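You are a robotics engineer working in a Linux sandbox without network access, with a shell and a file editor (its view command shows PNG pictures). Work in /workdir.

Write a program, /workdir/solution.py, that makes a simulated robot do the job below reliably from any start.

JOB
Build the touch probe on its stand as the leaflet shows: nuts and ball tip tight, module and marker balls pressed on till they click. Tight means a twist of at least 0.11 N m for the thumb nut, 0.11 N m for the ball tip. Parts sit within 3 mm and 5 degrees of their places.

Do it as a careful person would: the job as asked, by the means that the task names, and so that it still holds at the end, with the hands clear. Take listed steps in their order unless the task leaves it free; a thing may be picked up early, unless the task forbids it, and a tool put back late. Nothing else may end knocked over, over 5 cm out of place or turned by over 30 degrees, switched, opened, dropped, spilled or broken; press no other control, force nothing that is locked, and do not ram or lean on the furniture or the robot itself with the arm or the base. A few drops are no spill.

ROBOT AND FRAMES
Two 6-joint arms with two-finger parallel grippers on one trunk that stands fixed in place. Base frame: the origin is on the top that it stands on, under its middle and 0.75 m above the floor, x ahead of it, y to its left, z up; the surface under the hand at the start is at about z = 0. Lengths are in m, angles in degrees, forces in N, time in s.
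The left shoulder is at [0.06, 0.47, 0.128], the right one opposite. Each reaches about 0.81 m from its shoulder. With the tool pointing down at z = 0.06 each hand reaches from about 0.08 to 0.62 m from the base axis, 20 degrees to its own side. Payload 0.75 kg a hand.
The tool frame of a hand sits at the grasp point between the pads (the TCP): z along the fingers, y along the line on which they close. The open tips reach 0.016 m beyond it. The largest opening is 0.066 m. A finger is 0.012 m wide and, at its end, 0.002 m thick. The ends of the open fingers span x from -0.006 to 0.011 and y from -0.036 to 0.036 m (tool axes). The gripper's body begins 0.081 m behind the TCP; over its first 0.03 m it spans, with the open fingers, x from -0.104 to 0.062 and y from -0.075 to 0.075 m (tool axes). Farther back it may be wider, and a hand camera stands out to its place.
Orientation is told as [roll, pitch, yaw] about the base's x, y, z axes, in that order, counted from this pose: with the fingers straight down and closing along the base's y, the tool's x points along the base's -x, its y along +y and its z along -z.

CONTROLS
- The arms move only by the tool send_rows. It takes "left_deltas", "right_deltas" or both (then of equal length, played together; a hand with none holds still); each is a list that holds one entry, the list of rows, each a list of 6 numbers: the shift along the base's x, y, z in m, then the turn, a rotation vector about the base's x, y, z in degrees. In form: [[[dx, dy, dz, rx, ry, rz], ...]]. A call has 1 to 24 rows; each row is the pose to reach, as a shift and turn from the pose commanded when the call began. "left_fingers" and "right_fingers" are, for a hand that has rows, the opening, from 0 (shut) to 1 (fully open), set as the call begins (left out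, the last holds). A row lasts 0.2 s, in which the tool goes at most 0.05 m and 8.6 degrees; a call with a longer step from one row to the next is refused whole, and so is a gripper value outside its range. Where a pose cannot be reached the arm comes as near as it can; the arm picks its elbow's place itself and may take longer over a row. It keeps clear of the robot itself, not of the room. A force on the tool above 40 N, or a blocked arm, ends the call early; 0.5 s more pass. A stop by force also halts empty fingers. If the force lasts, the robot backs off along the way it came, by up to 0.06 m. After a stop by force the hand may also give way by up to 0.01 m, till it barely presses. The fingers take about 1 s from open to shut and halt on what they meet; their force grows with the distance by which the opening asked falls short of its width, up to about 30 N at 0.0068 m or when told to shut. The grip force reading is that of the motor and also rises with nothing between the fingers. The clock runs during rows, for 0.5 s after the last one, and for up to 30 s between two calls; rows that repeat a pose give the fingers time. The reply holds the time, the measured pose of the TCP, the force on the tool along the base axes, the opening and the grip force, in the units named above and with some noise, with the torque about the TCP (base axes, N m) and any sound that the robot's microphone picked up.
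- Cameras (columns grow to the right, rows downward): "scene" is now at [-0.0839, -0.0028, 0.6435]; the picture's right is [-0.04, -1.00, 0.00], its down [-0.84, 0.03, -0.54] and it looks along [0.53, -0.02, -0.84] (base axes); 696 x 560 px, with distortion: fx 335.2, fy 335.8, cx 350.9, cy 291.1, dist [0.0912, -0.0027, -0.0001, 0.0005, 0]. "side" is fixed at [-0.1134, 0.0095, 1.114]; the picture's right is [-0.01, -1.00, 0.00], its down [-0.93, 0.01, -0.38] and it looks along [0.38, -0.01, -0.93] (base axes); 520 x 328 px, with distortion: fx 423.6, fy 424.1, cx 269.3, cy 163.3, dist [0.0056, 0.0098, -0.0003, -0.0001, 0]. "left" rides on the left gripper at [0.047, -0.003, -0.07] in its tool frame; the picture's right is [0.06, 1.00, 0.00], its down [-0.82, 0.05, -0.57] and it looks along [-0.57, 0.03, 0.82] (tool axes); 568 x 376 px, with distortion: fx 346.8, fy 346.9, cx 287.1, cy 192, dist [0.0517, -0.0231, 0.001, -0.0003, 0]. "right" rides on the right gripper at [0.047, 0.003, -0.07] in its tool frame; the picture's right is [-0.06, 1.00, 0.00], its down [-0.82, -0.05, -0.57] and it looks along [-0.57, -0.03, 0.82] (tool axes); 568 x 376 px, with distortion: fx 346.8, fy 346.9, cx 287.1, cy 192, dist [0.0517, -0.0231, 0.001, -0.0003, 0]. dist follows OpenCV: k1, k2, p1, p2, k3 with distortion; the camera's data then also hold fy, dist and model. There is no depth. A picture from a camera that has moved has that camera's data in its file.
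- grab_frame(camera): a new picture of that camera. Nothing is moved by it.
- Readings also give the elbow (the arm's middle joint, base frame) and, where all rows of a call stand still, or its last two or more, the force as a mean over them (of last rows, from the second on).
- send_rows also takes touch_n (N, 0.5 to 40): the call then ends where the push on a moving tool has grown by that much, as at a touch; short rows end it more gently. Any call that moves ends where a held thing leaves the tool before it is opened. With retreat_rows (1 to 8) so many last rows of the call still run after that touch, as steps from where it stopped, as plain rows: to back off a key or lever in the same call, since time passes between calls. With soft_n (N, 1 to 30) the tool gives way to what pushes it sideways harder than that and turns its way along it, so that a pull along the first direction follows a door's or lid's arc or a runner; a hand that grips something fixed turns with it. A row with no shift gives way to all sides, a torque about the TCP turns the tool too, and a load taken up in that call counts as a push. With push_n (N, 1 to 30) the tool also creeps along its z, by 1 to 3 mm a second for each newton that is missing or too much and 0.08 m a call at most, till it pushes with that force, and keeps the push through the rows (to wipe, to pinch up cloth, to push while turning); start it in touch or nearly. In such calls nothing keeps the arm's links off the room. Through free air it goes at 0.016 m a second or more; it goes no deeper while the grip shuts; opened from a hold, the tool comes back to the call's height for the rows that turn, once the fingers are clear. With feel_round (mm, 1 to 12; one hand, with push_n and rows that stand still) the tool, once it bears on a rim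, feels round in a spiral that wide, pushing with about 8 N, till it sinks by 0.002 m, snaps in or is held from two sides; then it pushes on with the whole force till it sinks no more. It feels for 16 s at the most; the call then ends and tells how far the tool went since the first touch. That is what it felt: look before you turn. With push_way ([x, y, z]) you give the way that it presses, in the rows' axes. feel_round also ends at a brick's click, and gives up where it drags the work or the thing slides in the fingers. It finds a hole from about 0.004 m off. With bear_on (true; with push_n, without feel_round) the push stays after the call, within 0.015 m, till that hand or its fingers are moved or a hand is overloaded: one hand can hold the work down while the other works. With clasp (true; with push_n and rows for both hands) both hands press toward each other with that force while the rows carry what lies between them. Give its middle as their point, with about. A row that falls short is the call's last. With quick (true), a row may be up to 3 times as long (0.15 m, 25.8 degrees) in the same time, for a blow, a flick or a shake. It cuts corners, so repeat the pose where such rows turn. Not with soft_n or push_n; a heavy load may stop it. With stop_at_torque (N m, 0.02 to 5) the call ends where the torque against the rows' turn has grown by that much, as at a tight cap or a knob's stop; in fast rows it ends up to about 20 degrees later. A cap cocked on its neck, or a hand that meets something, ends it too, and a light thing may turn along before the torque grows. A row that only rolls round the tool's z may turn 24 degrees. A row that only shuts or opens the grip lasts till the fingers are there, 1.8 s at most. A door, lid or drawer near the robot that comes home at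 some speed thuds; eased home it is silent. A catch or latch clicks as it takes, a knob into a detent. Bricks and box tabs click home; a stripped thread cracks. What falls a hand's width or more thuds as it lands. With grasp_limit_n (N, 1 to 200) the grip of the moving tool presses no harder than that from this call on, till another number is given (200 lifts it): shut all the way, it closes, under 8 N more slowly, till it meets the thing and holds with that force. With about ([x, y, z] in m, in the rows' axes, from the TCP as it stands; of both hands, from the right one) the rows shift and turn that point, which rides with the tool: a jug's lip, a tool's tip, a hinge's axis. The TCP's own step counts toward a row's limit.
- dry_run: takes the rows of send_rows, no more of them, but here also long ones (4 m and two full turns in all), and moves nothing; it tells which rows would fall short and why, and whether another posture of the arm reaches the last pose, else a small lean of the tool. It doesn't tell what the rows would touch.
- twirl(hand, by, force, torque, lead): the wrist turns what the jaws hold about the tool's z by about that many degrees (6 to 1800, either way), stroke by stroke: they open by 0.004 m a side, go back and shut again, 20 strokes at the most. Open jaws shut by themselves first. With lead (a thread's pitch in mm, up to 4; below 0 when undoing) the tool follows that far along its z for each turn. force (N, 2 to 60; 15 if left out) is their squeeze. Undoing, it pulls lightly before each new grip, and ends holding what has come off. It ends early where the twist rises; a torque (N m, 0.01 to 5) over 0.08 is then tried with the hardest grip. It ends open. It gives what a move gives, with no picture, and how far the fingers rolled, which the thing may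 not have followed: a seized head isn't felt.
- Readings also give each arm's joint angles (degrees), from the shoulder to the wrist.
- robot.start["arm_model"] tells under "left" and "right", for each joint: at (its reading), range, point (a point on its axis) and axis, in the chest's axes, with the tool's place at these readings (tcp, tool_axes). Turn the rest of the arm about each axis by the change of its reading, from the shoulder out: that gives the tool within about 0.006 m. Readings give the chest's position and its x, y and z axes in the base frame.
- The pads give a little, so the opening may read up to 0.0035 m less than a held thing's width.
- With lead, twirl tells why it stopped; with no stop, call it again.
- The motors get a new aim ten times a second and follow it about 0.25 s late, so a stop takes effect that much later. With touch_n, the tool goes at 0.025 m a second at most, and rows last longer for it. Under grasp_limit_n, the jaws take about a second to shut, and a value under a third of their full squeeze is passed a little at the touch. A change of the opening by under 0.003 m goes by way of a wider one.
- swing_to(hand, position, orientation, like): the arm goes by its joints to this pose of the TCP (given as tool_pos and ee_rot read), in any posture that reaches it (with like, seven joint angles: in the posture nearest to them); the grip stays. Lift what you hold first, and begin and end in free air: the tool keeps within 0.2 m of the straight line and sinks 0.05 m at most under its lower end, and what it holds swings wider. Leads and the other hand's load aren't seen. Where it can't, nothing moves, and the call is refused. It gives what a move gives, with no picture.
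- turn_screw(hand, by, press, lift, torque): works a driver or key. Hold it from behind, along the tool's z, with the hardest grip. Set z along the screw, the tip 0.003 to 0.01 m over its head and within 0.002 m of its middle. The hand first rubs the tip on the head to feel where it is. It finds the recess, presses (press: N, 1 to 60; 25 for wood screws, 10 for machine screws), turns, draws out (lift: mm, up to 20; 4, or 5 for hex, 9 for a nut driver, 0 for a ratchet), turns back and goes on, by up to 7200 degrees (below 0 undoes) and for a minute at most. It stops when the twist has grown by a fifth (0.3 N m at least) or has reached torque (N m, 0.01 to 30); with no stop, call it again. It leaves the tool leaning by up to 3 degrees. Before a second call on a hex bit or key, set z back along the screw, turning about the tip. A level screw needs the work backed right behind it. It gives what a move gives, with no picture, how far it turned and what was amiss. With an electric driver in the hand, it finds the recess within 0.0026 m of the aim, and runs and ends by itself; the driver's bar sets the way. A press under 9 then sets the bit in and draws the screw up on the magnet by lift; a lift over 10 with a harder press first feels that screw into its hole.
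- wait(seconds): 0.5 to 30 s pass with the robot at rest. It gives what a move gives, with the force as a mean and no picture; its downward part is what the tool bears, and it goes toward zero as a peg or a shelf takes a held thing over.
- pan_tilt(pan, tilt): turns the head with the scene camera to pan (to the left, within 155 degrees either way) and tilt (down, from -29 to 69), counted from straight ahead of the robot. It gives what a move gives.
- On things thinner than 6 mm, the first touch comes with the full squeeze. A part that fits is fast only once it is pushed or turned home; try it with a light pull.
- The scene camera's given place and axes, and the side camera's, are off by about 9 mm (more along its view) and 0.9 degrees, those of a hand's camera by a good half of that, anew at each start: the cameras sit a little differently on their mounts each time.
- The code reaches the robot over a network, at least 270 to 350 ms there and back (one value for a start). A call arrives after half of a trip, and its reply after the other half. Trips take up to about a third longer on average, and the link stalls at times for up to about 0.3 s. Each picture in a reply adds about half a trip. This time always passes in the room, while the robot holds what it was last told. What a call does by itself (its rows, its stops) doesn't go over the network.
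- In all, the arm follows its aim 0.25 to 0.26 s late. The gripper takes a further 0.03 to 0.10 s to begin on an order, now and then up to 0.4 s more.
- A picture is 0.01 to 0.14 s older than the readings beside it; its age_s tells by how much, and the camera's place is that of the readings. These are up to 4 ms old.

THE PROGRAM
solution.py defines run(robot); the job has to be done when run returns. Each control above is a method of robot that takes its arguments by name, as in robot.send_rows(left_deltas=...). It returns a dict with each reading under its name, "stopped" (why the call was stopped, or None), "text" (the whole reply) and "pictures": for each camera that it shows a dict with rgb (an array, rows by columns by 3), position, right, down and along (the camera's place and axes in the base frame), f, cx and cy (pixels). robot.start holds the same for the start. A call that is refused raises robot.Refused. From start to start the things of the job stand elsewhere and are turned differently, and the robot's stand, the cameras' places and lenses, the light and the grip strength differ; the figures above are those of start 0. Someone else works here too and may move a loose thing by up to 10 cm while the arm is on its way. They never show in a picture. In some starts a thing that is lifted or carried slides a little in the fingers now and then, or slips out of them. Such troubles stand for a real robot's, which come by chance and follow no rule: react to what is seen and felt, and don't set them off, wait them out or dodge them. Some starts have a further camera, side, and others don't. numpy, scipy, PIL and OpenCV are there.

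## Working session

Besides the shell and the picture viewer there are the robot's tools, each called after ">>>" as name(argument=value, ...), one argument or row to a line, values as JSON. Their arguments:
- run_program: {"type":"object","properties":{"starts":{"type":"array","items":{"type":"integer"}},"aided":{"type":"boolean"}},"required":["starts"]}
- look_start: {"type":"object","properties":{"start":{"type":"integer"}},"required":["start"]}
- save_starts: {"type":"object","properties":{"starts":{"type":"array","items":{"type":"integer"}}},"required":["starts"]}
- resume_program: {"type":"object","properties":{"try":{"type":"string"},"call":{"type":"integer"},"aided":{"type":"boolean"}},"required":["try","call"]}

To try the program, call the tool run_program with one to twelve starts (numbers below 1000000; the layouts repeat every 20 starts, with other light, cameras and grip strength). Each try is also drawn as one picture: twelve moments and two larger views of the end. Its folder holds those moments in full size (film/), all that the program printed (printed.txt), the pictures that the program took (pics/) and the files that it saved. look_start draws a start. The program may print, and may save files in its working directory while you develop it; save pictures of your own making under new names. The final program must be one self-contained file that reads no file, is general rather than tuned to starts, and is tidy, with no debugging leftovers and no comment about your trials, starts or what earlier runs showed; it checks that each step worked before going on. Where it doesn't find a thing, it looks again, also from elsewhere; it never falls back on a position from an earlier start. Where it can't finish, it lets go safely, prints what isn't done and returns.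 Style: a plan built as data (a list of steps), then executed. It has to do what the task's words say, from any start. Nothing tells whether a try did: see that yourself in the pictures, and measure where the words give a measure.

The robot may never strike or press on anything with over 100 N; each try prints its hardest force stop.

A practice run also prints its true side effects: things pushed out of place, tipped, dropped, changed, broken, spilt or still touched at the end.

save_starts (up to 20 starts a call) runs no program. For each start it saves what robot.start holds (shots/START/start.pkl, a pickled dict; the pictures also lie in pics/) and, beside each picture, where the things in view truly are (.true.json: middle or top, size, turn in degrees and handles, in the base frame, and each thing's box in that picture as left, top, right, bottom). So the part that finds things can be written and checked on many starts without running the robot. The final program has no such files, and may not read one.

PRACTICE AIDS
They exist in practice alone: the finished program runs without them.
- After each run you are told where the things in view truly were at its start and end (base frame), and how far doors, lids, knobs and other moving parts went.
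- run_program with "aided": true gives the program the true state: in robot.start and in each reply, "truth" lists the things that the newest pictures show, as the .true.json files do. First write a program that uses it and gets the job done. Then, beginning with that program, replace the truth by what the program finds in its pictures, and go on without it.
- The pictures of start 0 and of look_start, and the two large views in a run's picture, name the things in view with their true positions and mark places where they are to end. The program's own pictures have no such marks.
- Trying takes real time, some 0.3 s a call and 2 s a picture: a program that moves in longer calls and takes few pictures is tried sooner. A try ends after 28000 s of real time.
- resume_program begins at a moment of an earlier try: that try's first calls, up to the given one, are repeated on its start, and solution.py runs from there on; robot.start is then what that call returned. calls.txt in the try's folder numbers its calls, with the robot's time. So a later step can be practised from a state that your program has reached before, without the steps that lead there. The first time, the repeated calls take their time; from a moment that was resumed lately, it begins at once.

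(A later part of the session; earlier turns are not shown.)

```bash
cd /workdir && cat src/h_survey.py src/i_inspect.py src/j_grasp.py
```

```text
from g_calibrate import *

# ---------------------------------------------------------------- finding the parts

SURVEY = (  # where the left hand looks (x, y) and with which yaw; the right hand mirrors it
    (210, 50, -80), (480, 50, -50), (350, 150, -80), (500, 260, -60), (220, 260, -100), (350, 380, -80),
    (220, 480, -100), (360, 560, -80), (500, 480, -50), (500, 550, 50), (360, 480, 80), (220, 550, 90),
    (220, 320, 90), (360, 260, 70), (510, 350, 30), (490, 120, -10), (210, 90, 20))
TABLE = np.stack(np.meshgrid(np.arange(640.0, 64, -1), np.arange(680.0, -680, -1), [0.0], indexing="ij"), -1)[:, :, 0]
SIGNAL_COLOURS = {MODULE: GREEN, STEM: RED, BUSH: TEAL, NUT: BRASS}
LOOK_ALIKES = (TIP, CELL, MARKER)
ASKEW = (30, 60, 120, 150)  # tilts of a part that has fallen against something
LIKELY, SURE = 0.3, 0.5  # scores of a match that is worth a closer look, and of one that leaves no doubt


def table_map(pictures, images, height, steepness):
    """Lays images, one for each picture, on the table; the greater the steepness, the more steep views count."""
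    total, weight = 0, np.zeros(TABLE.shape[:2], np.float32)
    coarse = cv2.resize(TABLE, None, fx=0.125, fy=0.125, interpolation=cv2.INTER_AREA) + height * Z
    for picture, image in zip(pictures, images):
        share = ((picture.eye[2] - height) / norm(coarse - picture.eye)) ** steepness
        pixels, share = (cv2.resize(layer.astype(np.float32), weight.shape[::-1])
                         for layer in (picture.pixels(coarse), share))
        share *= cv2.remap(picture.clear, pixels, None, cv2.INTER_NEAREST)
        laid = cv2.remap(image, pixels, None, cv2.INTER_LINEAR, borderMode=cv2.BORDER_REPLICATE)
        total, weight = total + np.atleast_3d(laid) * share[..., None], weight + share
    return total / (weight[..., None] + 1e-30), weight > 1e-9


def overview(pictures):
    """A picture of the table as from far above, put together from the given ones."""
    image, seen = table_map(pictures, [picture.smooth for picture in pictures], 8, 20)
    picture = Picture(dict(rgb=image.clip(0, 255), f=10000, cx=0, cy=0), frame(TABLE[0, 0] + 10008 * Z, -Z, -Y))
    picture.smooth, picture.clear = image, cv2.erode(seen.astype(np.uint8), np.ones((5, 5), np.uint8))
    return picture


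def oddness(picture):
    """How much each pixel differs from its surroundings."""
    small = cv2.resize(picture.smooth.clip(0, 255).astype(np.uint8), None, fx=0.25, fy=0.25)
    usual = cv2.resize(cv2.medianBlur(small, 13), picture.clear.shape[::-1])
    return np.minimum(np.abs(picture.smooth - usual).max(2), 60) / 60


def peaks(response, least, count):
    """The places on the table where a response is greatest."""
    response = cv2.GaussianBlur(response.astype(np.float32), (0, 0), 4)
    rows, columns = np.nonzero((response >= cv2.dilate(response, np.ones((15, 15), np.uint8))) & (response > least))
    return TABLE[rows, columns][np.argsort(-response[rows, columns])[:count]]


def resting_poses(world, kind, point, tilts=None, step=20):
    """Poses in which a kind of thing may rest, with its middle over a point."""
    poses = []
    for lean in tilts or kind.rests:
        if lean % 180:
            turns = [spun(2, yaw) @ spun(1, lean) @ spun(2, spin)
                     for yaw in range(0, 180 if kind.reversible and lean == 90 else 360, step)
                     for spin in range(0, kind.period or 1, 90 if kind.period == 180 else 20)]
        else:
            turns = [spun(2, yaw) @ spun(1, lean)
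                     for yaw in np.arange(0, kind.period or 1, min(15, 300 / kind.shape.radius))]
        for rotation in turns:
            thing = Thing(kind, rotation)
            poses.append(shift(*(point - thing.middle)[:2], world.floor(point) - thing.bottom) @ rotation)
    return poses


def best_views(world, pictures, point, size, count=3):
    """The pictures that show a place best: near, whole, and from different sides."""
    around = point + size * np.r_[heading(np.arange(0, 360, 60)), [Z]] + (world.floor(point) + 8) * Z
    shown = {picture: picture.shows(around, world.assembly).mean() for picture in pictures}
    chosen = []
    for _ in range(count):
        def merit(picture):
            apart = min([angle_between(picture.eye - point, other.eye - point) for other in chosen] + [35])
            return shown[picture] ** 3 * (apart + 8) * (min(angle_between(picture.eye - point, Z), 30) + 25) \
                * picture.scale(point) ** 1.5
        left = [picture for picture in pictures if picture not in chosen and shown[picture] > 0.6]
        chosen += sorted(left, key=merit)[-1:]
    return chosen


def overlaps(thing, others, slack=12):
    """Whether a thing takes up the room of another, give or take some slack in height."""
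    core = moved(thing.pose, 0.5 * (thing.kind.shape.corners[::4] + thing.kind.shape.middle))
    return any(other.distance(core + (other.middle - thing.middle).clip(-slack, slack) * Z).min() < 0 for other in others)


def large_things(world, above, kind):
    """The best match for a large, flat kind of thing in each stretch of the table."""
    return [matches(kind, resting_poses(world, kind, np.array([340, y, 0]), [0])[::1 + 5 * (kind in (RING, PLATE))],
                    [above], 270 - 0.75 * kind.shape.radius)[0] for y in range(-440, 441, 220)]


def find_boards(world, pictures, above):
    for board in sorted(large_things(world, above, BOARD), key=lambda board: -board.score):
        if board.score > 0.42 and not overlaps(board, world.boards):
            board.pose = above.fit([board], np.diag([9, 9, 1e-4, 1e-4, 1e-4, 4]))[0] @ board.pose
            turns = [board.pose @ spun(2, yaw) for yaw in range(0, 360, 90)]
            near = best_views(world, pictures, board.middle, 90, 4) or [above]
            world.fixtures.append(max((matches(kind, turns, near, 3, play=0.8)[0] for kind in PEGS),
                                      key=lambda pegs: pegs.score))
            world.boards.append(board)


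def plausibility(world, thing):
    """A factor for a match's score, by how likely a part is to be found so."""
    fallen, lean = thing.kind in world.fallen, tilt(thing.pose)
    mistaken = sum(thing.kind is phantom.kind and norm(thing.middle - phantom.middle) < 20 for phantom in world.phantoms)
    return ((1 if lean < 10 else 0.92 if fallen or lean < 100 else 0.7) * 0.85 ** min(mistaken, 3)
            * (0.9 if world.overreach(np.r_[thing.middle, 0][None]) else 1))


def find_parts(world, pictures, above):
    """Adds to the world those parts that it lacks and the pictures show."""
    def places(kind, thorough):
        if kind in SIGNAL_COLOURS:
            layer = above.layers[SIGNAL_COLOURS[kind] + 2].astype(np.float32)
            points = peaks(layer - cv2.morphologyEx(layer, cv2.MORPH_OPEN, np.ones((41, 41))), 30, 16)
        else:
            points = peaks(odd, 0.15, 200) if thorough or not kind.bulky else []
        points = [point for point in points if world.overreach(np.r_[point, 0][None]) < 90
                  and min(thing.distance(point + 10 * Z) for thing in world.parts + world.fixtures[:3]) > 3]
        return points + [thing.middle * [1, 1, 0] for thing in (large_things(world, above, kind) if kind.bulky else [])]

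    def on_stand(kind):
        """Places on the stand and close beside it."""
        across = np.arange(-4, 5) * 1.6 * reach(kind)
        grid = np.array(list(itertools.product(across, across, [0])))
        return moved(world.stand.pose, grid[norm(grid) < 80 + kind.shape.size]) * [1, 1, 0]

    def reach(kind):
        return np.clip(0.8 * kind.shape.size, 13, 20)

    def recognise(kind, point, tilts):
        views = best_views(world, pictures, point, 0.8 * kind.shape.radius, 4)
        if len(views) < 2:
            return []
        near = [other for other in world.parts if norm((other.middle - point)[:2]) < 150]
        poses = resting_poses(world, kind, point, tilts, 20 if len(tilts) < 4 else 30)
        found = matches(kind, poses[::1 + 4 * (kind in (RING, PLATE))], views, reach(kind), (-8, -4, 0, 4, 8), near, 0.8)
        for thing in found[:10]:
            thing.score *= plausibility(world, thing)
        return sorted(found[:10], key=lambda thing: -thing.score)[:4]

    def candidates(kind, thorough):
        tilts = kind.rests if thorough and (kind in world.fallen or not kind.bulky) else [0]
        found = [thing for point in places(kind, thorough) for thing in recognise(kind, point, tilts)]
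        if thorough and kind in world.fallen:
            found += [thing for point in on_stand(kind) for thing in recognise(kind, point, kind.rests + ASKEW)]
        return found

    odd = table_map(pictures, [oddness(picture) for picture in pictures], 13, 2)[0]
    for thorough in (False, True):
        for kinds in ((RING, PLATE, STAR), SIGNAL_COLOURS, LOOK_ALIKES):
            found = [thing for kind in kinds if world.lacking(kind) for thing in candidates(kind, thorough)]
            for thing in sorted(found, key=lambda thing: -thing.score):
                if thing.score > (LIKELY if thorough else SURE) and world.lacking(thing.kind) \
                        and not overlaps(thing, world.loose) and not overlaps(thing, world.assembly, 0):
                    world.parts.append(thing)


def survey(world):
    """Looks over the whole table with both hands and finds the loose parts anew."""
    pictures = []
    for arm in sorted(world.arms, key=lambda arm: arm not in world.busy):
        side = np.sign(arm.linkage.shoulder[1])
        for x, y, yaw in SURVEY:
            pictures += world.look_at(arm, np.array([x, side * y, 0]), 300, side * yaw + world.whim(25), 10)
    above = overview(pictures)
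    if not world.boards:
        find_boards(world, pictures, above)
    world.parts = world.assembly
    find_parts(world, pictures, above)
from h_survey import *

# ---------------------------------------------------------------- looking closely


def leaning_poses(world, kind, point):
    """Poses in which a kind of thing may lean on a board's edge, with its middle over a point."""
    poses = []
    for board, side in itertools.product(world.boards, (X, Y, -X, -Y)):
        outward = board.pose[:3, :3] @ side
        beyond = (point - board.middle) @ outward - BOARD.shape.corners[:, 0].max()
        if abs(beyond) < kind.shape.radius + 4 and board.distance(point) < kind.shape.radius + 6:
            poses += [about(point + 6 * Z, np.r_[0, 0, 3 - world.floor(point) * 0.7, lean * np.cross(Z, outward)]) @ pose
                      for lean in ((8,) if kind.bulky else (14, 26, 38))
                      for pose in resting_poses(world, kind, point, [0])]
    return poses


def track(thing, picture, doubt, others, reach):
    """Fits a thing's pose to one more picture; returns the doubt left and the share of its edges that fits."""
    others = [other for other in others if other is not thing]
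    thing.pose = matches(thing.kind, [thing.pose], [picture], reach, others=others)[0].pose
    doubt = doubt + doubts(1.5, 0.1)
    motion, doubt, share = picture.fit([thing], doubt, others, reach=4 + thing.kind.shape.size / 15)
    thing.pose = motion @ thing.pose
    thing.score = picture.scores(thing, np.zeros((1, 3)), others)[0]
    return doubt, share


def judge(world, part, pictures, kind):
    """The likeliest pose of a kind of thing in a part's place, from some close pictures."""
    point = part.middle * [1, 1, 0]
    others = [other for other in world.parts if other is not part and norm(other.middle - part.middle) < 150]
    leaning = leaning_poses(world, kind, point)
    families = [(resting_poses(world, kind, point, [lean], 12), 8 if lean else 3 if leaning else 0.4, 1 if lean else 1.15)
                for lean in kind.rests if lean < 180 or kind in world.fallen or part.tries > 2]
    families += [(leaning, 8, 1.05)] * bool(leaning)
    if kind is MODULE or part.tries > 1:
        families.append((resting_poses(world, kind, point, [12], 45), 8, 1.05))
    if kind in world.fallen or part.tries > 2:
        families += [(resting_poses(world, kind, point, ASKEW, 30), 10, 1), ([part.pose], 10, 1.05)]
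    verdicts = []
    for poses, lean_doubt, favour in families:
        for guess in matches(kind, poses, pictures, 9, (-8, -4, 0, 4, 8), others, play=0.6)[:3]:
            doubt, scores = doubts(1.5, lean_doubt, 8), []
            for picture in 2 * pictures:
                doubt, share = track(guess, picture, doubt, others, 2.5)
                scores.append(guess.score)
            guess.score = np.mean(scores[len(pictures):]) * (0.7 if guess.bottom < -6 else 1)
            verdicts.append((favour * guess.score, guess))
    return max(verdicts, key=lambda verdict: verdict[0])[1]


def mistaken(world, part, score, pictures):
    """Whether a part turns out to be one of another kind, which is then noted there."""
    kinds = [kind for kind in LOOK_ALIKES
             if kind is not part.kind and sum(other.kind is kind for other in world.assembly) < KIT[kind]]
    if part.kind in LOOK_ALIKES and kinds and score < SURE + 0.05:
        rival = max((judge(world, part, pictures, kind) for kind in kinds), key=SCORE)
        if rival.score > score + 0.08:
            if not world.lacking(rival.kind):
                for doubted in sorted((other for other in world.loose if other.kind is rival.kind), key=SCORE)[:1]:
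                    world.parts.remove(doubted)
            world.parts += [rival] * bool(world.lacking(rival.kind))
            return True
    return False


def close_view(world, arm, part, yaw, lean):
    screens = [other for other in world.parts if 9 < other.distance(part.middle) < 100]
    return world.viewpoint(arm, part.middle, 135 + 2 * part.kind.shape.size, yaw + world.whim(10), lean, screens)


def inspect(world, arm, part, yaw):
    """Looks closely at a loose part from two sides and notes its pose; forgets it if it isn't there."""
    pictures = []
    for turned, lean in ((80, -20), (0, 0), (-80, -10), (150, 0)):
        pose = close_view(world, arm, part, yaw + turned, lean) if len(pictures) < 2 else None
        if pose is not None and all(angle_between(moved(pose, CAMERA) - part.middle, picture.eye - part.middle) > 20
                                    for picture in pictures):
            pictures.append(world.look_from(arm, pose))
    verdict = judge(world, part, pictures, part.kind) if pictures else part
    if verdict.score < LIKELY + 0.05 or (pictures and mistaken(world, part, verdict.score, pictures)):
        world.lose(part)
        world.phantoms.append(part)
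        return False
    part.pose, part.score = verdict.pose, verdict.score
    return True


def look_around(world, point):
    """Looks for missing parts round a point, with both hands if it is near the stand."""
    near_stand = norm((point - world.stand.middle)[:2]) < 100
    pictures = []
    for arm in sorted(world.arms, key=lambda arm: arm not in world.busy) if near_stand else [world.nearest_arm(point)]:
        for turned in (60, 0, -60) if near_stand else (100, 35, -35, -100):
            yaw = bearing(point - arm.linkage.shoulder) + turned + world.whim(15)
            pictures += world.look_at(arm, point * [1, 1, 0], 320, yaw, 10)
    if pictures:
        find_parts(world, pictures, overview(pictures))


def search(world, kind):
    """Looks for a missing part where it was last seen, or else all over the table."""
    if world.leads:
        look_around(world, world.leads.pop())
    else:
        survey(world)
        world.leads = [world.stand.middle] * bool(world.lacking(kind))
from i_inspect import *

# ---------------------------------------------------------------- picking up

PAD = np.array([2.5, 0, 12])  # the spot between the fingertips that takes hold
HOVER = 40.0
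HOPELESS = 38  # the cost of a grasp that is sure to run into something
Grasp = namedtuple("Grasp", "cost grip width arm opening goal", defaults=[None] * 5)
COST = attrgetter("cost")


def awkwardness(world, arm, pose, opening, part, lift=HOVER):
    """How ill a tool pose suits the arm and the things round it."""
    if pose[2, 2] > -0.5:
        return np.inf
    q, raised = arm.solve(pose), arm.solve(shift(z=lift) @ pose)
    spare = min(arm.linkage.leeway(q, opening), arm.linkage.leeway(raised, opening))
    if spare < 0:
        return np.inf
    balls = arm.balls(q, opening)
    if (balls[:, 2] - balls[:, 3]).min() < -2:
        return np.inf
    gaps = world.gaps(balls, [part])
    return (3 * np.exp(-spare / 10) + 6 * np.exp(-spare / 1.5)
            + np.sum(4 * np.exp(-gaps.clip(-8) / 1.5) + 0.5 * np.exp(-gaps.clip(0) / 8))
            + world.overreach(balls) / 8 + norm(pose[:3, 3] - arm.linkage.shoulder) / 300 + abs(q[5]) / 400)


def fouling(part, pose, opening):
    """How badly the hand would meet the part itself, other than with the fingertips, on its way to a pose."""
    balls = hand_balls(round(opening))
    balls = balls[balls[:, 2] < -3]
    way = (pose, shift(z=20) @ pose, shift(z=45) @ pose, pose @ shift(z=-HOVER))
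    gap = (part.distance(np.array([moved(stop, balls[:, :3]) for stop in way])) - balls[:, 3]).min()
    return 4 * np.exp(-max(gap, -8) / 1.5)


@lru_cache(maxsize=None)
def symmetries(kind):
    """The turns after which a kind of part looks the same."""
    spins = [spun(2, angle) for angle in range(0, 360, kind.period or 15)]
    flip = about(kind.shape.middle, np.r_[0, 0, 0, 180 * Y])
    return spins + [flip @ spin for spin in spins] * kind.reversible


def grips(kind, leans):
    """Ways to hold a kind of part, with the hand leaning from its axis by each of some angles."""
    def spot(hold, lean):
        return hold.spot if abs(lean) < 90 else np.where(Z, kind.shape.middle, hold.spot)

    return [Grasp(abs(wrap(lean, 180)) / 15 + rank, inv(view_pose(spot(hold, lean), hold.direction + side, lean, PAD)),
                  hold.width)
            for lean in leans for rank, hold in enumerate(kind.holds) for side in (-90, 90)[:1 + (kind.period == 120)]]


def end_grips(kind):
    """Ways to hold a lying part by its two ends."""
    return [Grasp(0, inv(shift(*kind.shape.middle) @ spun(0, 90) @ view_pose((0, 0, 0), 0, lean, PAD)), kind.shape.height)
            for lean in range(0, kind.period or 1, 30)]


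def best_put(world, part, grasp, goals, lift):
    """Completes a grasp with the easiest way to put the part at one of the goals."""
    cost, goal = min(((cost + awkwardness(world, grasp.arm, goal @ turned @ inv(grasp.grip), grasp.width + 6, part, lift),
                       goal @ turned) for cost, goal in goals for turned in symmetries(part.kind)),
                     key=lambda put: put[0])
    return grasp._replace(cost=grasp.cost + cost, goal=goal)


def plan_grasp(world, arms, part, ways, goals, lift):
    """The best way to take a part to one of the goals, each of which comes with a cost."""
    kind, best = part.kind, Grasp(np.inf)
    if not kind.period:
        part.pose = frame(part.pose[:3, 3], part.pose[:3, 2], Z if 3 < tilt(part.pose) < 177 else X)
    foot = min(moved(part.pose, kind.shape.corners), key=lambda corner: corner[2])
    resting = shift(z=np.clip(world.floor(foot) - foot[2], 0, 6)) @ part.pose

    def take(arm, grasp, turned, room):
        grip, opening = grasp.grip @ turned, grasp.width + room
        cost = grasp.cost + (room < 10) * 1.5 + awkwardness(world, arm, resting @ inv(grip), opening, part)
        if cost < HOPELESS:
            cost += fouling(part, part.pose @ inv(grip), opening)
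        return Grasp(cost, grip, grasp.width, arm, min(opening, WIDEST))

    takes = [min((take(arm, grasp, turned, room) for turned in symmetries(kind) for room in (14, 7)), key=COST)
             for arm in arms for grasp in ways]
    for grasp in sorted(takes, key=COST):
        if grasp.cost + 1.5 < best.cost:
            best = min(best, best_put(world, part, grasp, goals, lift), key=COST)
    return best


def load_pose(arm):
    arm.load.pose = arm.pose @ arm.grip
    return arm.load.pose


def height_over(arm, goal):
    return moved(load_pose(arm), arm.load.kind.shape.middle)[2] - moved(goal, arm.load.kind.shape.middle)[2]


def sink(arm, goal, height, stride=15):
    """Lowers the held part till it is at a height over its goal or bears on something; returns its height."""
    for _ in range(16):
        above = height_over(arm, goal)
        if above < height or arm.push > TOUCH or arm.clicked:
            break
        arm.lower(np.clip(0.8 * (above - height) - 4, 2.2, stride))
    return height_over(arm, goal)


def pick_up(world, part, grasp):
    """Takes a part and lifts it clear; tells whether the hand has it."""
    arm = grasp.arm
    hover = part.pose @ inv(grasp.grip) @ shift(z=-HOVER)
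    world.travel(arm, shift(z=15) @ hover, max(grasp.opening, 44))
    arm.land(hover)
    seen = Thing(part.kind, part.pose)
    _, share = track(seen, arm.look(), doubts(1, 0.5, 1), [other for other in world.parts if other is not part], 5)
    if share < max(0.5 - 0.05 * part.tries, 0.3) or seen.score < LIKELY - 0.1:
        return False
    part.pose = seen.pose
    pose = part.pose @ inv(grasp.grip)
    arm.land(shift(z=15) @ pose, grasp.opening)
    if any(norm(arm.land(pose) * [1, 1, 0.7]) < allowed for allowed in (1.1, 1.4, 2, 3)):
        arm.set_fingers(0)
        width = arm.opening
        if -5 < width - grasp.width < 3.5:
            arm.load, arm.grip, arm.clicked = part, inv(arm.pose) @ part.pose, False
            arm.grip[1, 3] = grasp.grip[1, 3]
            tops = [other.top for other in world.assembly if norm((other.middle - part.middle)[:2]) < 45]
            arm.back_off((35 + max([part.bottom] + tops) - part.bottom) * Z)
            if arm.opening > min(width, grasp.width) - 3:
                return True
            sink(arm, part.pose, 0, stride=5)
    let_go(arm, grasp.opening)
    return False


def let_go(arm, opening):
    """Opens the hand and draws it back."""
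    arm.load = None
    arm.set_fingers(opening)
    arm.back_off(HOVER * unit(Z - arm.pose[:3, 2]))
```

```bash
cd /workdir && cat src/k_place.py src/l_screw.py src/m_plan.py
```

```text
from j_grasp import *

# ---------------------------------------------------------------- putting in place

SEEN = 0.4  # the share of a thing's edges that has to fit
CLEARANCE = 22.0  # the height over its entry from which a part is lined up


@dataclass(eq=False)
class Seat:
    kind: Kind
    host: Kind  # the part that bears it
    pose: np.ndarray  # its place in the host's frame
    entry: float  # the height over that place at which it begins to go in
    rest: float = 0  # the height at which it comes to rest before it is fastened
    press: float = 0  # for a catch, the force up to which it is pressed
    stroke: float = 0  # for a thread, the angle by which the hand has room to turn it at a time

    @property
    def lowest(self):
        """The height at which the hand lets go of the part."""
        return 0 if self.press else self.rest


def carrying(arm, goal, height):
    """The tool pose that has the held part at a height over a goal."""
    return shift(z=height) @ goal @ inv(arm.grip)


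def sight_load(arm, picture):
    """Measures how the part sits in the hand; tells whether it showed."""
    axes = np.kron(np.eye(2), arm.pose[:3, :3])
    pad, fits = moved(arm.pose, PAD), []
    for guesses in (itertools.product((0, -10, 10, -22, 22), (0, -3, 3), [0]),
                    itertools.product((0, -15, 15, -32, 32, -50, 50), [0], (0, 5, 10, 16, 23))):
        for lean, slide, drop in guesses:
            slid = shift(z=-drop) @ about(pad, axes @ [slide, 0, slide / 2, 0, lean, 0]) @ load_pose(arm)
            doubt = axes @ np.diag(np.square([1.2, 0.4, 1.2, 0.5, 4 if lean else 1, 1])) @ axes.T
            motion, _, share = picture.fit([Thing(arm.load.kind, slid)], doubt, reach=8, pivot=pad)
            fits.append((share - 0.02 * (abs(lean) ** 0.5 + bool(slide) + drop ** 0.5), motion @ slid))
        share, pose = max(fits, key=lambda fit: fit[0])
        if share > SURE:
            break
    if share > LIKELY:
        arm.grip = inv(arm.pose) @ pose
    load_pose(arm)
    arm.load.score = share
    return share > LIKELY


def sight_assembly(world, picture, seat, others=()):
    """Moves the stand with all that is on it, and then a seat's host, to where the picture has them."""
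    def fit(start, slack, reach):
        guesses, doubt = [Thing(one.kind, start @ one.pose) for one in things], doubts([slack, slack, 0.7], 0.1, slack / 2)
        change, _, fitting = picture.fit(guesses, doubt, others, reach, moved(start, pivot))
        return fitting, change @ start

    pivot, stand, host = world.place(seat, seat.entry)[:3, 3], world.stand, world.host(seat)
    things = [part for part in world.assembly if part not in others]
    fits = [fit(np.eye(4), slack, reach) for slack, reach in ((1, 5), (3, 14), (6, 28))]
    if max(share for share, _ in fits) < SURE + 0.05:
        turns = [stand.pose @ spun(2, yaw) for yaw in range(-30, 31, 4)]
        fits += [fit(guess.pose @ inv(stand.pose), 3, 12)
                 for guess in matches(STAND, turns, [picture], 0.35 * norm(picture.eye - pivot), others=others)[:4]]
    stand.score, motion = next(one for one in fits if one[0] > max(share for share, _ in fits) - 0.06)
    if stand.score < SEEN:
        return False
    for thing in things:
        thing.pose = motion @ thing.pose
    if host is not stand:
        play, _, share = picture.fit([host], doubts([0.4, 0.4, 0.02], 0.6 if host.kind is PLATE else 0.02, 0.8),
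                                     [*things, *others], 6, host.pose[:3, 3])
        host.pose = play @ host.pose if share > LIKELY else host.pose
    level = about(pivot, np.r_[moved(motion, pivot) - pivot, rotvec(motion) * Z])
    for thing in things:
        thing.pose = level @ inv(motion) @ thing.pose
    return True


def in_place(world, part, seat):
    """Whether a part is in its seat, or on the thread that leads there."""
    home = Thing(part.kind, world.place(seat))
    askew = min(norm(rotvec(inv(home.pose @ turned) @ part.pose)) for turned in symmetries(part.kind))
    offset = part.middle - home.middle
    return norm(offset[:2]) < 2.5 and offset[2] < seat.lowest + 2.2 and askew < 13


def sight_seated(world, arm, part, seat):
    """Looks at a part from the side; tells whether it is in its place."""
    pose = close_view(world, arm, part, arm.yaw, -10 if part.kind.bulky else -20)
    picture = arm.look() if pose is None else world.look_from(arm, pose)
    sight_assembly(world, picture, seat, [part])
    fits = []
    for height in np.arange(0, min(seat.entry, 12) + 1.5, 1.5):
        guess = Thing(part.kind, world.place(seat, height))
        motion, _, share = picture.fit([guess], doubts([0.2, 0.2, 1], 0.5, 1),
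                                       [other for other in world.assembly if other is not part], reach=5)
        fits.append((share, motion @ guess.pose))
    part.score, part.pose = max(fits, key=lambda fit: fit[0])
    return part.score > SEEN and in_place(world, part, seat)


def steady_tilts(kind):
    return [lean for lean in (0, 12, 22, 30, 50) if lean <= kind.steady]


def free_places(world, arm, part, tilts):
    """Poses, each with a cost, in which to set a part down on a level spot with room round it.

    A part that is laid on its side had best point at the arm.
    """
    shape, others = part.kind.shape, [thing for thing in world.parts + world.fixtures if thing is not part]
    spots = np.array(list(itertools.product(range(160, 410, 20), range(-380, 381, 20), [0]))) + world.whim(10) * Y
    bother = norm(spots - part.middle) / 300
    bother += (shape.size + 60 - np.min([other.distance(spots + 12 * Z) for other in others], 0)).clip(0) / 8
    for user in (arm, world.nearest_arm(world.stand.middle)):
        bother += ((np.abs(norm(spots - user.linkage.shoulder) - 390) - 50).clip(0) / 45) ** 2
    for board in world.boards:
        inside = np.abs(moved(inv(board.pose), spots)[:, :2]).max(1) - BOARD.shape.corners[:, 0].max()
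        bother += 10 * (np.abs(inside) < shape.radius + 15)
    return [(bother[i] + (lean if lean < 60 else angle_between(pose[:3, 2], arm.linkage.shoulder - spots[i]) / 2) / 6, pose)
            for i in np.argsort(bother)[[0, 6]] for lean in tilts
            for pose in resting_poses(world, part.kind, spots[i], [lean], 30)[::1 + 4 * part.kind.bulky]]


def set_down(world, arm, goal):
    """Sets the held part down on the table."""
    world.travel(arm, carrying(arm, goal, 50))
    arm.land(carrying(arm, goal, 35))
    if sight_load(arm, arm.look()) and awkwardness(world, arm, carrying(arm, goal, 0), arm.opening, arm.load) < 30:
        arm.land(carrying(arm, goal, 5))
    sink(arm, goal, -4, stride=6)
    let_go(arm, arm.opening + 16)


def put_aside(world, arm):
    """Sets the held part down wherever there is room, upright if that can be done."""
    goals = [(cost + tilt(goal) / 15, goal) for cost, goal in free_places(world, arm, arm.load, (0, 12, 30, 50, 90))]
    set_down(world, arm, best_put(world, arm.load, Grasp(0, arm.grip, arm.opening, arm), goals, HOVER).goal)


def look_past(world, arm, seat):
    """Sights the assembly from beside it, as the held part hides it from above."""
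    def outlook(offset):
        shown = [picture.trace(Thing(part.kind, shift(*-offset) @ part.pose), [arm.load]).weights.sum()
                 for part in (world.stand, world.host(seat))]
        return shown[0] * shown[1] / (20 + awkwardness(world, arm, shift(*offset) @ start, arm.opening, arm.load, 0))

    picture, start = arm.look(), arm.pose
    load_pose(arm)
    offsets = [distance * way for distance in (60, 90, 120) for way in heading(np.arange(0, 360, 30))]
    world.travel(arm, shift(*max(offsets, key=outlook)) @ start)
    picture = arm.look()
    load_pose(arm)
    seen = sight_assembly(world, picture, seat, [arm.load])
    world.travel(arm, shift(z=10) @ start)
    return seen


def line_up(world, arm, seat, turned):
    """Holds the part over its place and measures where both are; tells whether it can go in from there."""
    def over(height):
        return carrying(arm, world.place(seat) @ turned, height)

    part = arm.load
    if part.kind.bulky:
        arm.land(over(seat.entry + CLEARANCE + 10))
        if not look_past(world, arm, seat):
            return False
        arm.land(over(seat.entry + CLEARANCE + 10))
    arm.land(over(seat.entry + CLEARANCE))
    picture = arm.look()
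    if not (sight_load(arm, picture) and (part.kind.bulky or sight_assembly(world, picture, seat, [part]))):
        return False
    if awkwardness(world, arm, over(seat.lowest + 1.5), arm.opening, part, seat.entry - seat.lowest) > 20:
        return False
    arm.land(over(seat.entry + 7))
    return True


def click_home(arm, force):
    """Presses the held part down ever harder, up to a force; tells whether it clicked."""
    for _ in range(8):
        if arm.clicked or arm.push > force:
            break
        arm.press(arm.grip[:3, 3], 3.5)
    arm.relax()
    return arm.clicked


def insert(world, arm, seat, turned):
    """Lowers the held part into its place, in some tries; tells whether it went in."""
    world.travel(arm, carrying(arm, world.place(seat) @ turned, seat.entry + CLEARANCE + 12 + 10 * seat.kind.bulky))
    inside = max(seat.entry - 4, (seat.entry + seat.rest) / 2 + 0.7)
    for attempt in range(9):
        if (attempt % 3 == 0 or seat.press) and not line_up(world, arm, seat, turned):
            return False
        goal = shift(*(0.6 * heading(137.5 * attempt) * max(attempt - 1, 0) ** 0.5)) @ world.place(seat) @ turned
        arm.land(carrying(arm, goal, seat.entry - 4), free=False)
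        if sink(arm, goal, inside - 2) < inside + 1.5 * bool(seat.press):
            sink(arm, goal, seat.rest - 3)
            if not seat.press or click_home(arm, seat.press):
                world.latched.add(seat)
                return True
    return False
from k_place import *

# ---------------------------------------------------------------- screwing

PITCH = 1.0
TIGHT = 0.11  # newton metres
SNUG = 0.15  # the height over its seat down to which a part is run before any is tightened


def screwing_pose(part, yaw):
    return view_pose(moved(part.pose, part.kind.holds[0].spot), yaw, 0, PAD * Z)


def screwing_stance(world, part, stroke):
    """The arm and the yaw in the middle of a stroke that keep the hand clearest of the rest."""
    def cost(stance):
        arm, yaw = stance
        roll = abs(arm.solve(screwing_pose(part, yaw))[5]) + stroke / 2
        return max(roll + 10 - JOINT_HIGH[5], 0) + sum(
            awkwardness(world, arm, screwing_pose(part, yaw + end), part.kind.holds[0].width + 8, part, 25)
            for end in (-stroke / 2, stroke / 2))

    inward = (world.stand.middle - part.middle)[:2]
    return min(itertools.product(world.arms, [bearing(inward)] if norm(inward) > 10 else range(0, 360, 10)), key=cost)


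def screw(world, part, seat, height, lowest):
    """Turns a part from one height down to a lower one, stroke by stroke.

    Tells whether it is then seen to have come down, and whether the twist has ended two strokes running.
    """
    def start():
        part.pose = world.place(seat, max(height, 0))
        return screwing_pose(part, yaw + seat.stroke / 2)

    width, lead, stops = part.kind.holds[0].width, PITCH * seat.stroke / 360, 0
    arm, yaw = screwing_stance(world, part, seat.stroke)
    world.travel(arm, shift(z=35) @ start(), width + 9)
    arm.land(shift(z=20) @ start())
    sight_assembly(world, arm.look(), seat, [part])
    arm.land(shift(z=12) @ start())
    arm.land(start())
    arm.relax()
    for count in range(1, 1 + round((height - lowest) / lead)):
        firm, twist = height < SNUG + 0.4, TIGHT + np.interp(height, (-1.5, -0.7), (0.005, 0.03))
        rows = np.linspace(arm.aim, arm.aim + seat.stroke * ROLL, 1 + round(seat.stroke / (5 if firm else 20)))
        arm.send([arm.aim, *rows], width - (9 if firm else 4), stop_at_torque=twist)
        stops = stops + 1 if firm and "torque" in str(arm.reply["stopped"]) else 0
        if stops == 2 or arm.opening < width - 4.5:
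            break
        height -= lead
        aim = arm.nearest(start()) + arm.sag
        arm.send([np.where(ROLL, arm.aim, aim)] * 2 + [aim], width + 9)
        arm.sag = arm.sag + 0.25 * (arm.nearest(start()) - arm.q)
        if count % 10 == 0:
            sight_assembly(world, arm.look(), seat, [part])
    let_go(arm, width + 9)
    return sight_seated(world, arm, part, seat) and part.pose[2, 3] < world.place(seat, 2.2)[2, 3], stops == 2
from l_screw import *

# ---------------------------------------------------------------- the plan

Step = namedtuple("Step", "task action arguments attempts", defaults=[(), 3])


def handy_grasp(world, part):
    """The best way to set a part down upright or, failing that, on its side; None if there is no way."""
    kind = part.kind
    ways = [(grips(kind, range(-130, 131, 10) if kind.bulky else range(-60, 61, 10)), steady_tilts(kind))]
    if tilt(part.pose) > 125:
        ways.append((grips(kind, (-140, -130, 130, 140)), [90]))
    elif tilt(part.pose) > 60:
        ways.append((ways[0][0] if kind.bulky else end_grips(kind), kind.rests[:2][-1:]))
    grasps = [plan_grasp(world, [arm], part, held, free_places(world, arm, part, tilts), HOVER)
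              for arm in world.arms for held, tilts in ways]
    return min((grasp for grasp in grasps if grasp.cost < HOPELESS), default=None,
               key=lambda grasp: grasp.cost + 15 * (60 < tilt(grasp.goal) < 125))


def bring(world, part, seat):
    """Takes a loose part to its seat; tells whether it is seen there."""
    goals, lift = [(0, world.place(seat, seat.lowest))], seat.entry - seat.lowest + CLEARANCE + 8
    ways = grips(part.kind, range(-20, 21, 10))
    grasp = plan_grasp(world, world.arms, part, ways, goals, lift)
    arm = grasp.arm if grasp.cost < HOPELESS else world.nearest_arm(part.middle + world.whim(60) * Y)
    yaw = bearing(-(part.pose @ inv(grasp.grip))[:3, 0] if arm is grasp.arm else part.middle - arm.linkage.shoulder)
    if not inspect(world, arm, part, yaw):
        return False
    if in_place(world, part, seat) and (seat in world.latched or not seat.press):
        return True
    world.latched.discard(seat)
    grasp = plan_grasp(world, [arm], part, ways, goals, lift)
    if grasp.cost > min(13 + 2 * part.tries, 24):
        grasp = handy_grasp(world, part)
        if grasp and pick_up(world, part, grasp):
            set_down(world, grasp.arm, grasp.goal)
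        return False
    if not (pick_up(world, part, grasp) and insert(world, arm, seat, inv(goals[0][1]) @ grasp.goal)):
        return False
    let_go(arm, grasp.width + 8)
    if sight_seated(world, arm, part, seat):
        return True
    world.fallen.add(part.kind)
    return False


def find_assembly(world, seat):
    """Looks for the stand from farther off, unless the last look has shown it."""
    if world.stand.score >= SEEN:
        return True
    arm = world.nearest_arm(world.stand.middle + world.whim(100) * Y)
    yaw = bearing(world.stand.middle - arm.linkage.shoulder) + world.whim(70)
    return any(sight_assembly(world, picture, seat) for picture in world.look_at(arm, world.stand.middle, 300, yaw, 10))


def build_in(world, seat):
    """Puts a part in its seat, and runs it down if it has a thread."""
    if not find_assembly(world, seat):
        return False
    if world.lacking(seat.kind):
        search(world, seat.kind)
        return False
    part = max((part for part in world.loose if part.kind is seat.kind),
               key=lambda part: part.score - 0.1 * part.tries + (norm((part.middle - world.stand.middle)[:2]) < 60))
    part.tries += 1
    if part.tries > 6:
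        world.lose(part)
        world.phantoms.append(part)
        return False
    if not bring(world, part, seat):
        return False
    if seat.stroke:
        height = (part.pose - world.place(seat))[2, 3]
        down, _ = screw(world, part, seat, seat.rest if height > seat.rest - 2 else height, SNUG)
        if not down:
            return False
    part.pose, part.seat = world.place(seat), seat
    return True


def tighten(world, seat):
    part = next(part for part in world.parts if part.seat is seat)
    done = find_assembly(world, seat) and all(screw(world, part, seat, SNUG, -2))
    part.pose = world.place(seat)
    return done


def fitting(verb, seat):
    return Step(f"{verb} {seat.kind.name}", build_in, [seat], 24)


def tightening(seat):
    return Step(f"tighten {seat.kind.name}", tighten, [seat], 5)


NUTS = [Seat(NUT, STAND, shift(*stud[:2], 74), entry=10.2, rest=6.5, stroke=60) for stud in STUDS]
BALL_TIP = Seat(TIP, STAR, shift(z=8), entry=11, rest=4.4, stroke=100)
CLEAR_HANDS = Step("take the hands clear", World.clear_hands)
PLAN = [
    Step("find the stand", find_stand),
    Step("calibrate the arms", calibrate),
    fitting("press in", Seat(MODULE, STAND, shift(z=30.3), entry=5.7, rest=3.3, press=23)),
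    fitting("put on", Seat(RING, STAND, shift(z=36), entry=48)),
    *[fitting("put in", Seat(CELL, RING, shift(*pocket[:2], 7), entry=5)) for pocket in POCKETS],
    fitting("put on", Seat(PLATE, STAND, shift(z=57), entry=27)),
    *[fitting("put on", Seat(BUSH, STAND, shift(*stud[:2], 64), entry=20)) for stud in STUDS],
    *[fitting("screw on", nut) for nut in NUTS],
    *[tightening(nut) for nut in NUTS],
    fitting("put on", Seat(STEM, PLATE, shift(z=19), entry=63)),
    fitting("put on", Seat(STAR, STEM, shift(z=55) @ spun(2, 60), entry=8)),
    fitting("screw on", BALL_TIP),
    tightening(BALL_TIP),
    *[fitting("press on", Seat(MARKER, STAR, shift(*pin[:2], 8), entry=6, rest=1, press=11)) for pin in PINS],
    CLEAR_HANDS,
]


def free_hands(world):
    """Puts down what a hand still holds after a mishap, and notes what it has lost."""
    for arm in world.arms:
        if arm.load:
            world.fallen.add(arm.load.kind)
            load_pose(arm)
        if arm.holding:
            tops = [other.top for other in world.assembly if norm((other.middle - arm.load.middle)[:2]) < 60]
            arm.back_off((20 + max([arm.load.bottom] + tops) - arm.load.bottom) * Z)
            put_aside(world, arm)
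        elif arm.load:
            world.lose(arm.load)
            let_go(arm, 30)


def execute(world, step):
    """Tries a step till it is seen to have worked; tells whether it has."""
    for _ in range(step.attempts):
        with suppress(Mishap, world.robot.Refused):
            free_hands(world)
            if step.action(world, *step.arguments):
                return True
    return False


def run(robot):
    world = World(robot)
    undone = list(itertools.dropwhile(lambda step: execute(world, step), PLAN))
    if undone and execute(world, CLEAR_HANDS):
        undone.remove(CLEAR_HANDS)
    for step in undone:
        print("not done:", step.task)
```

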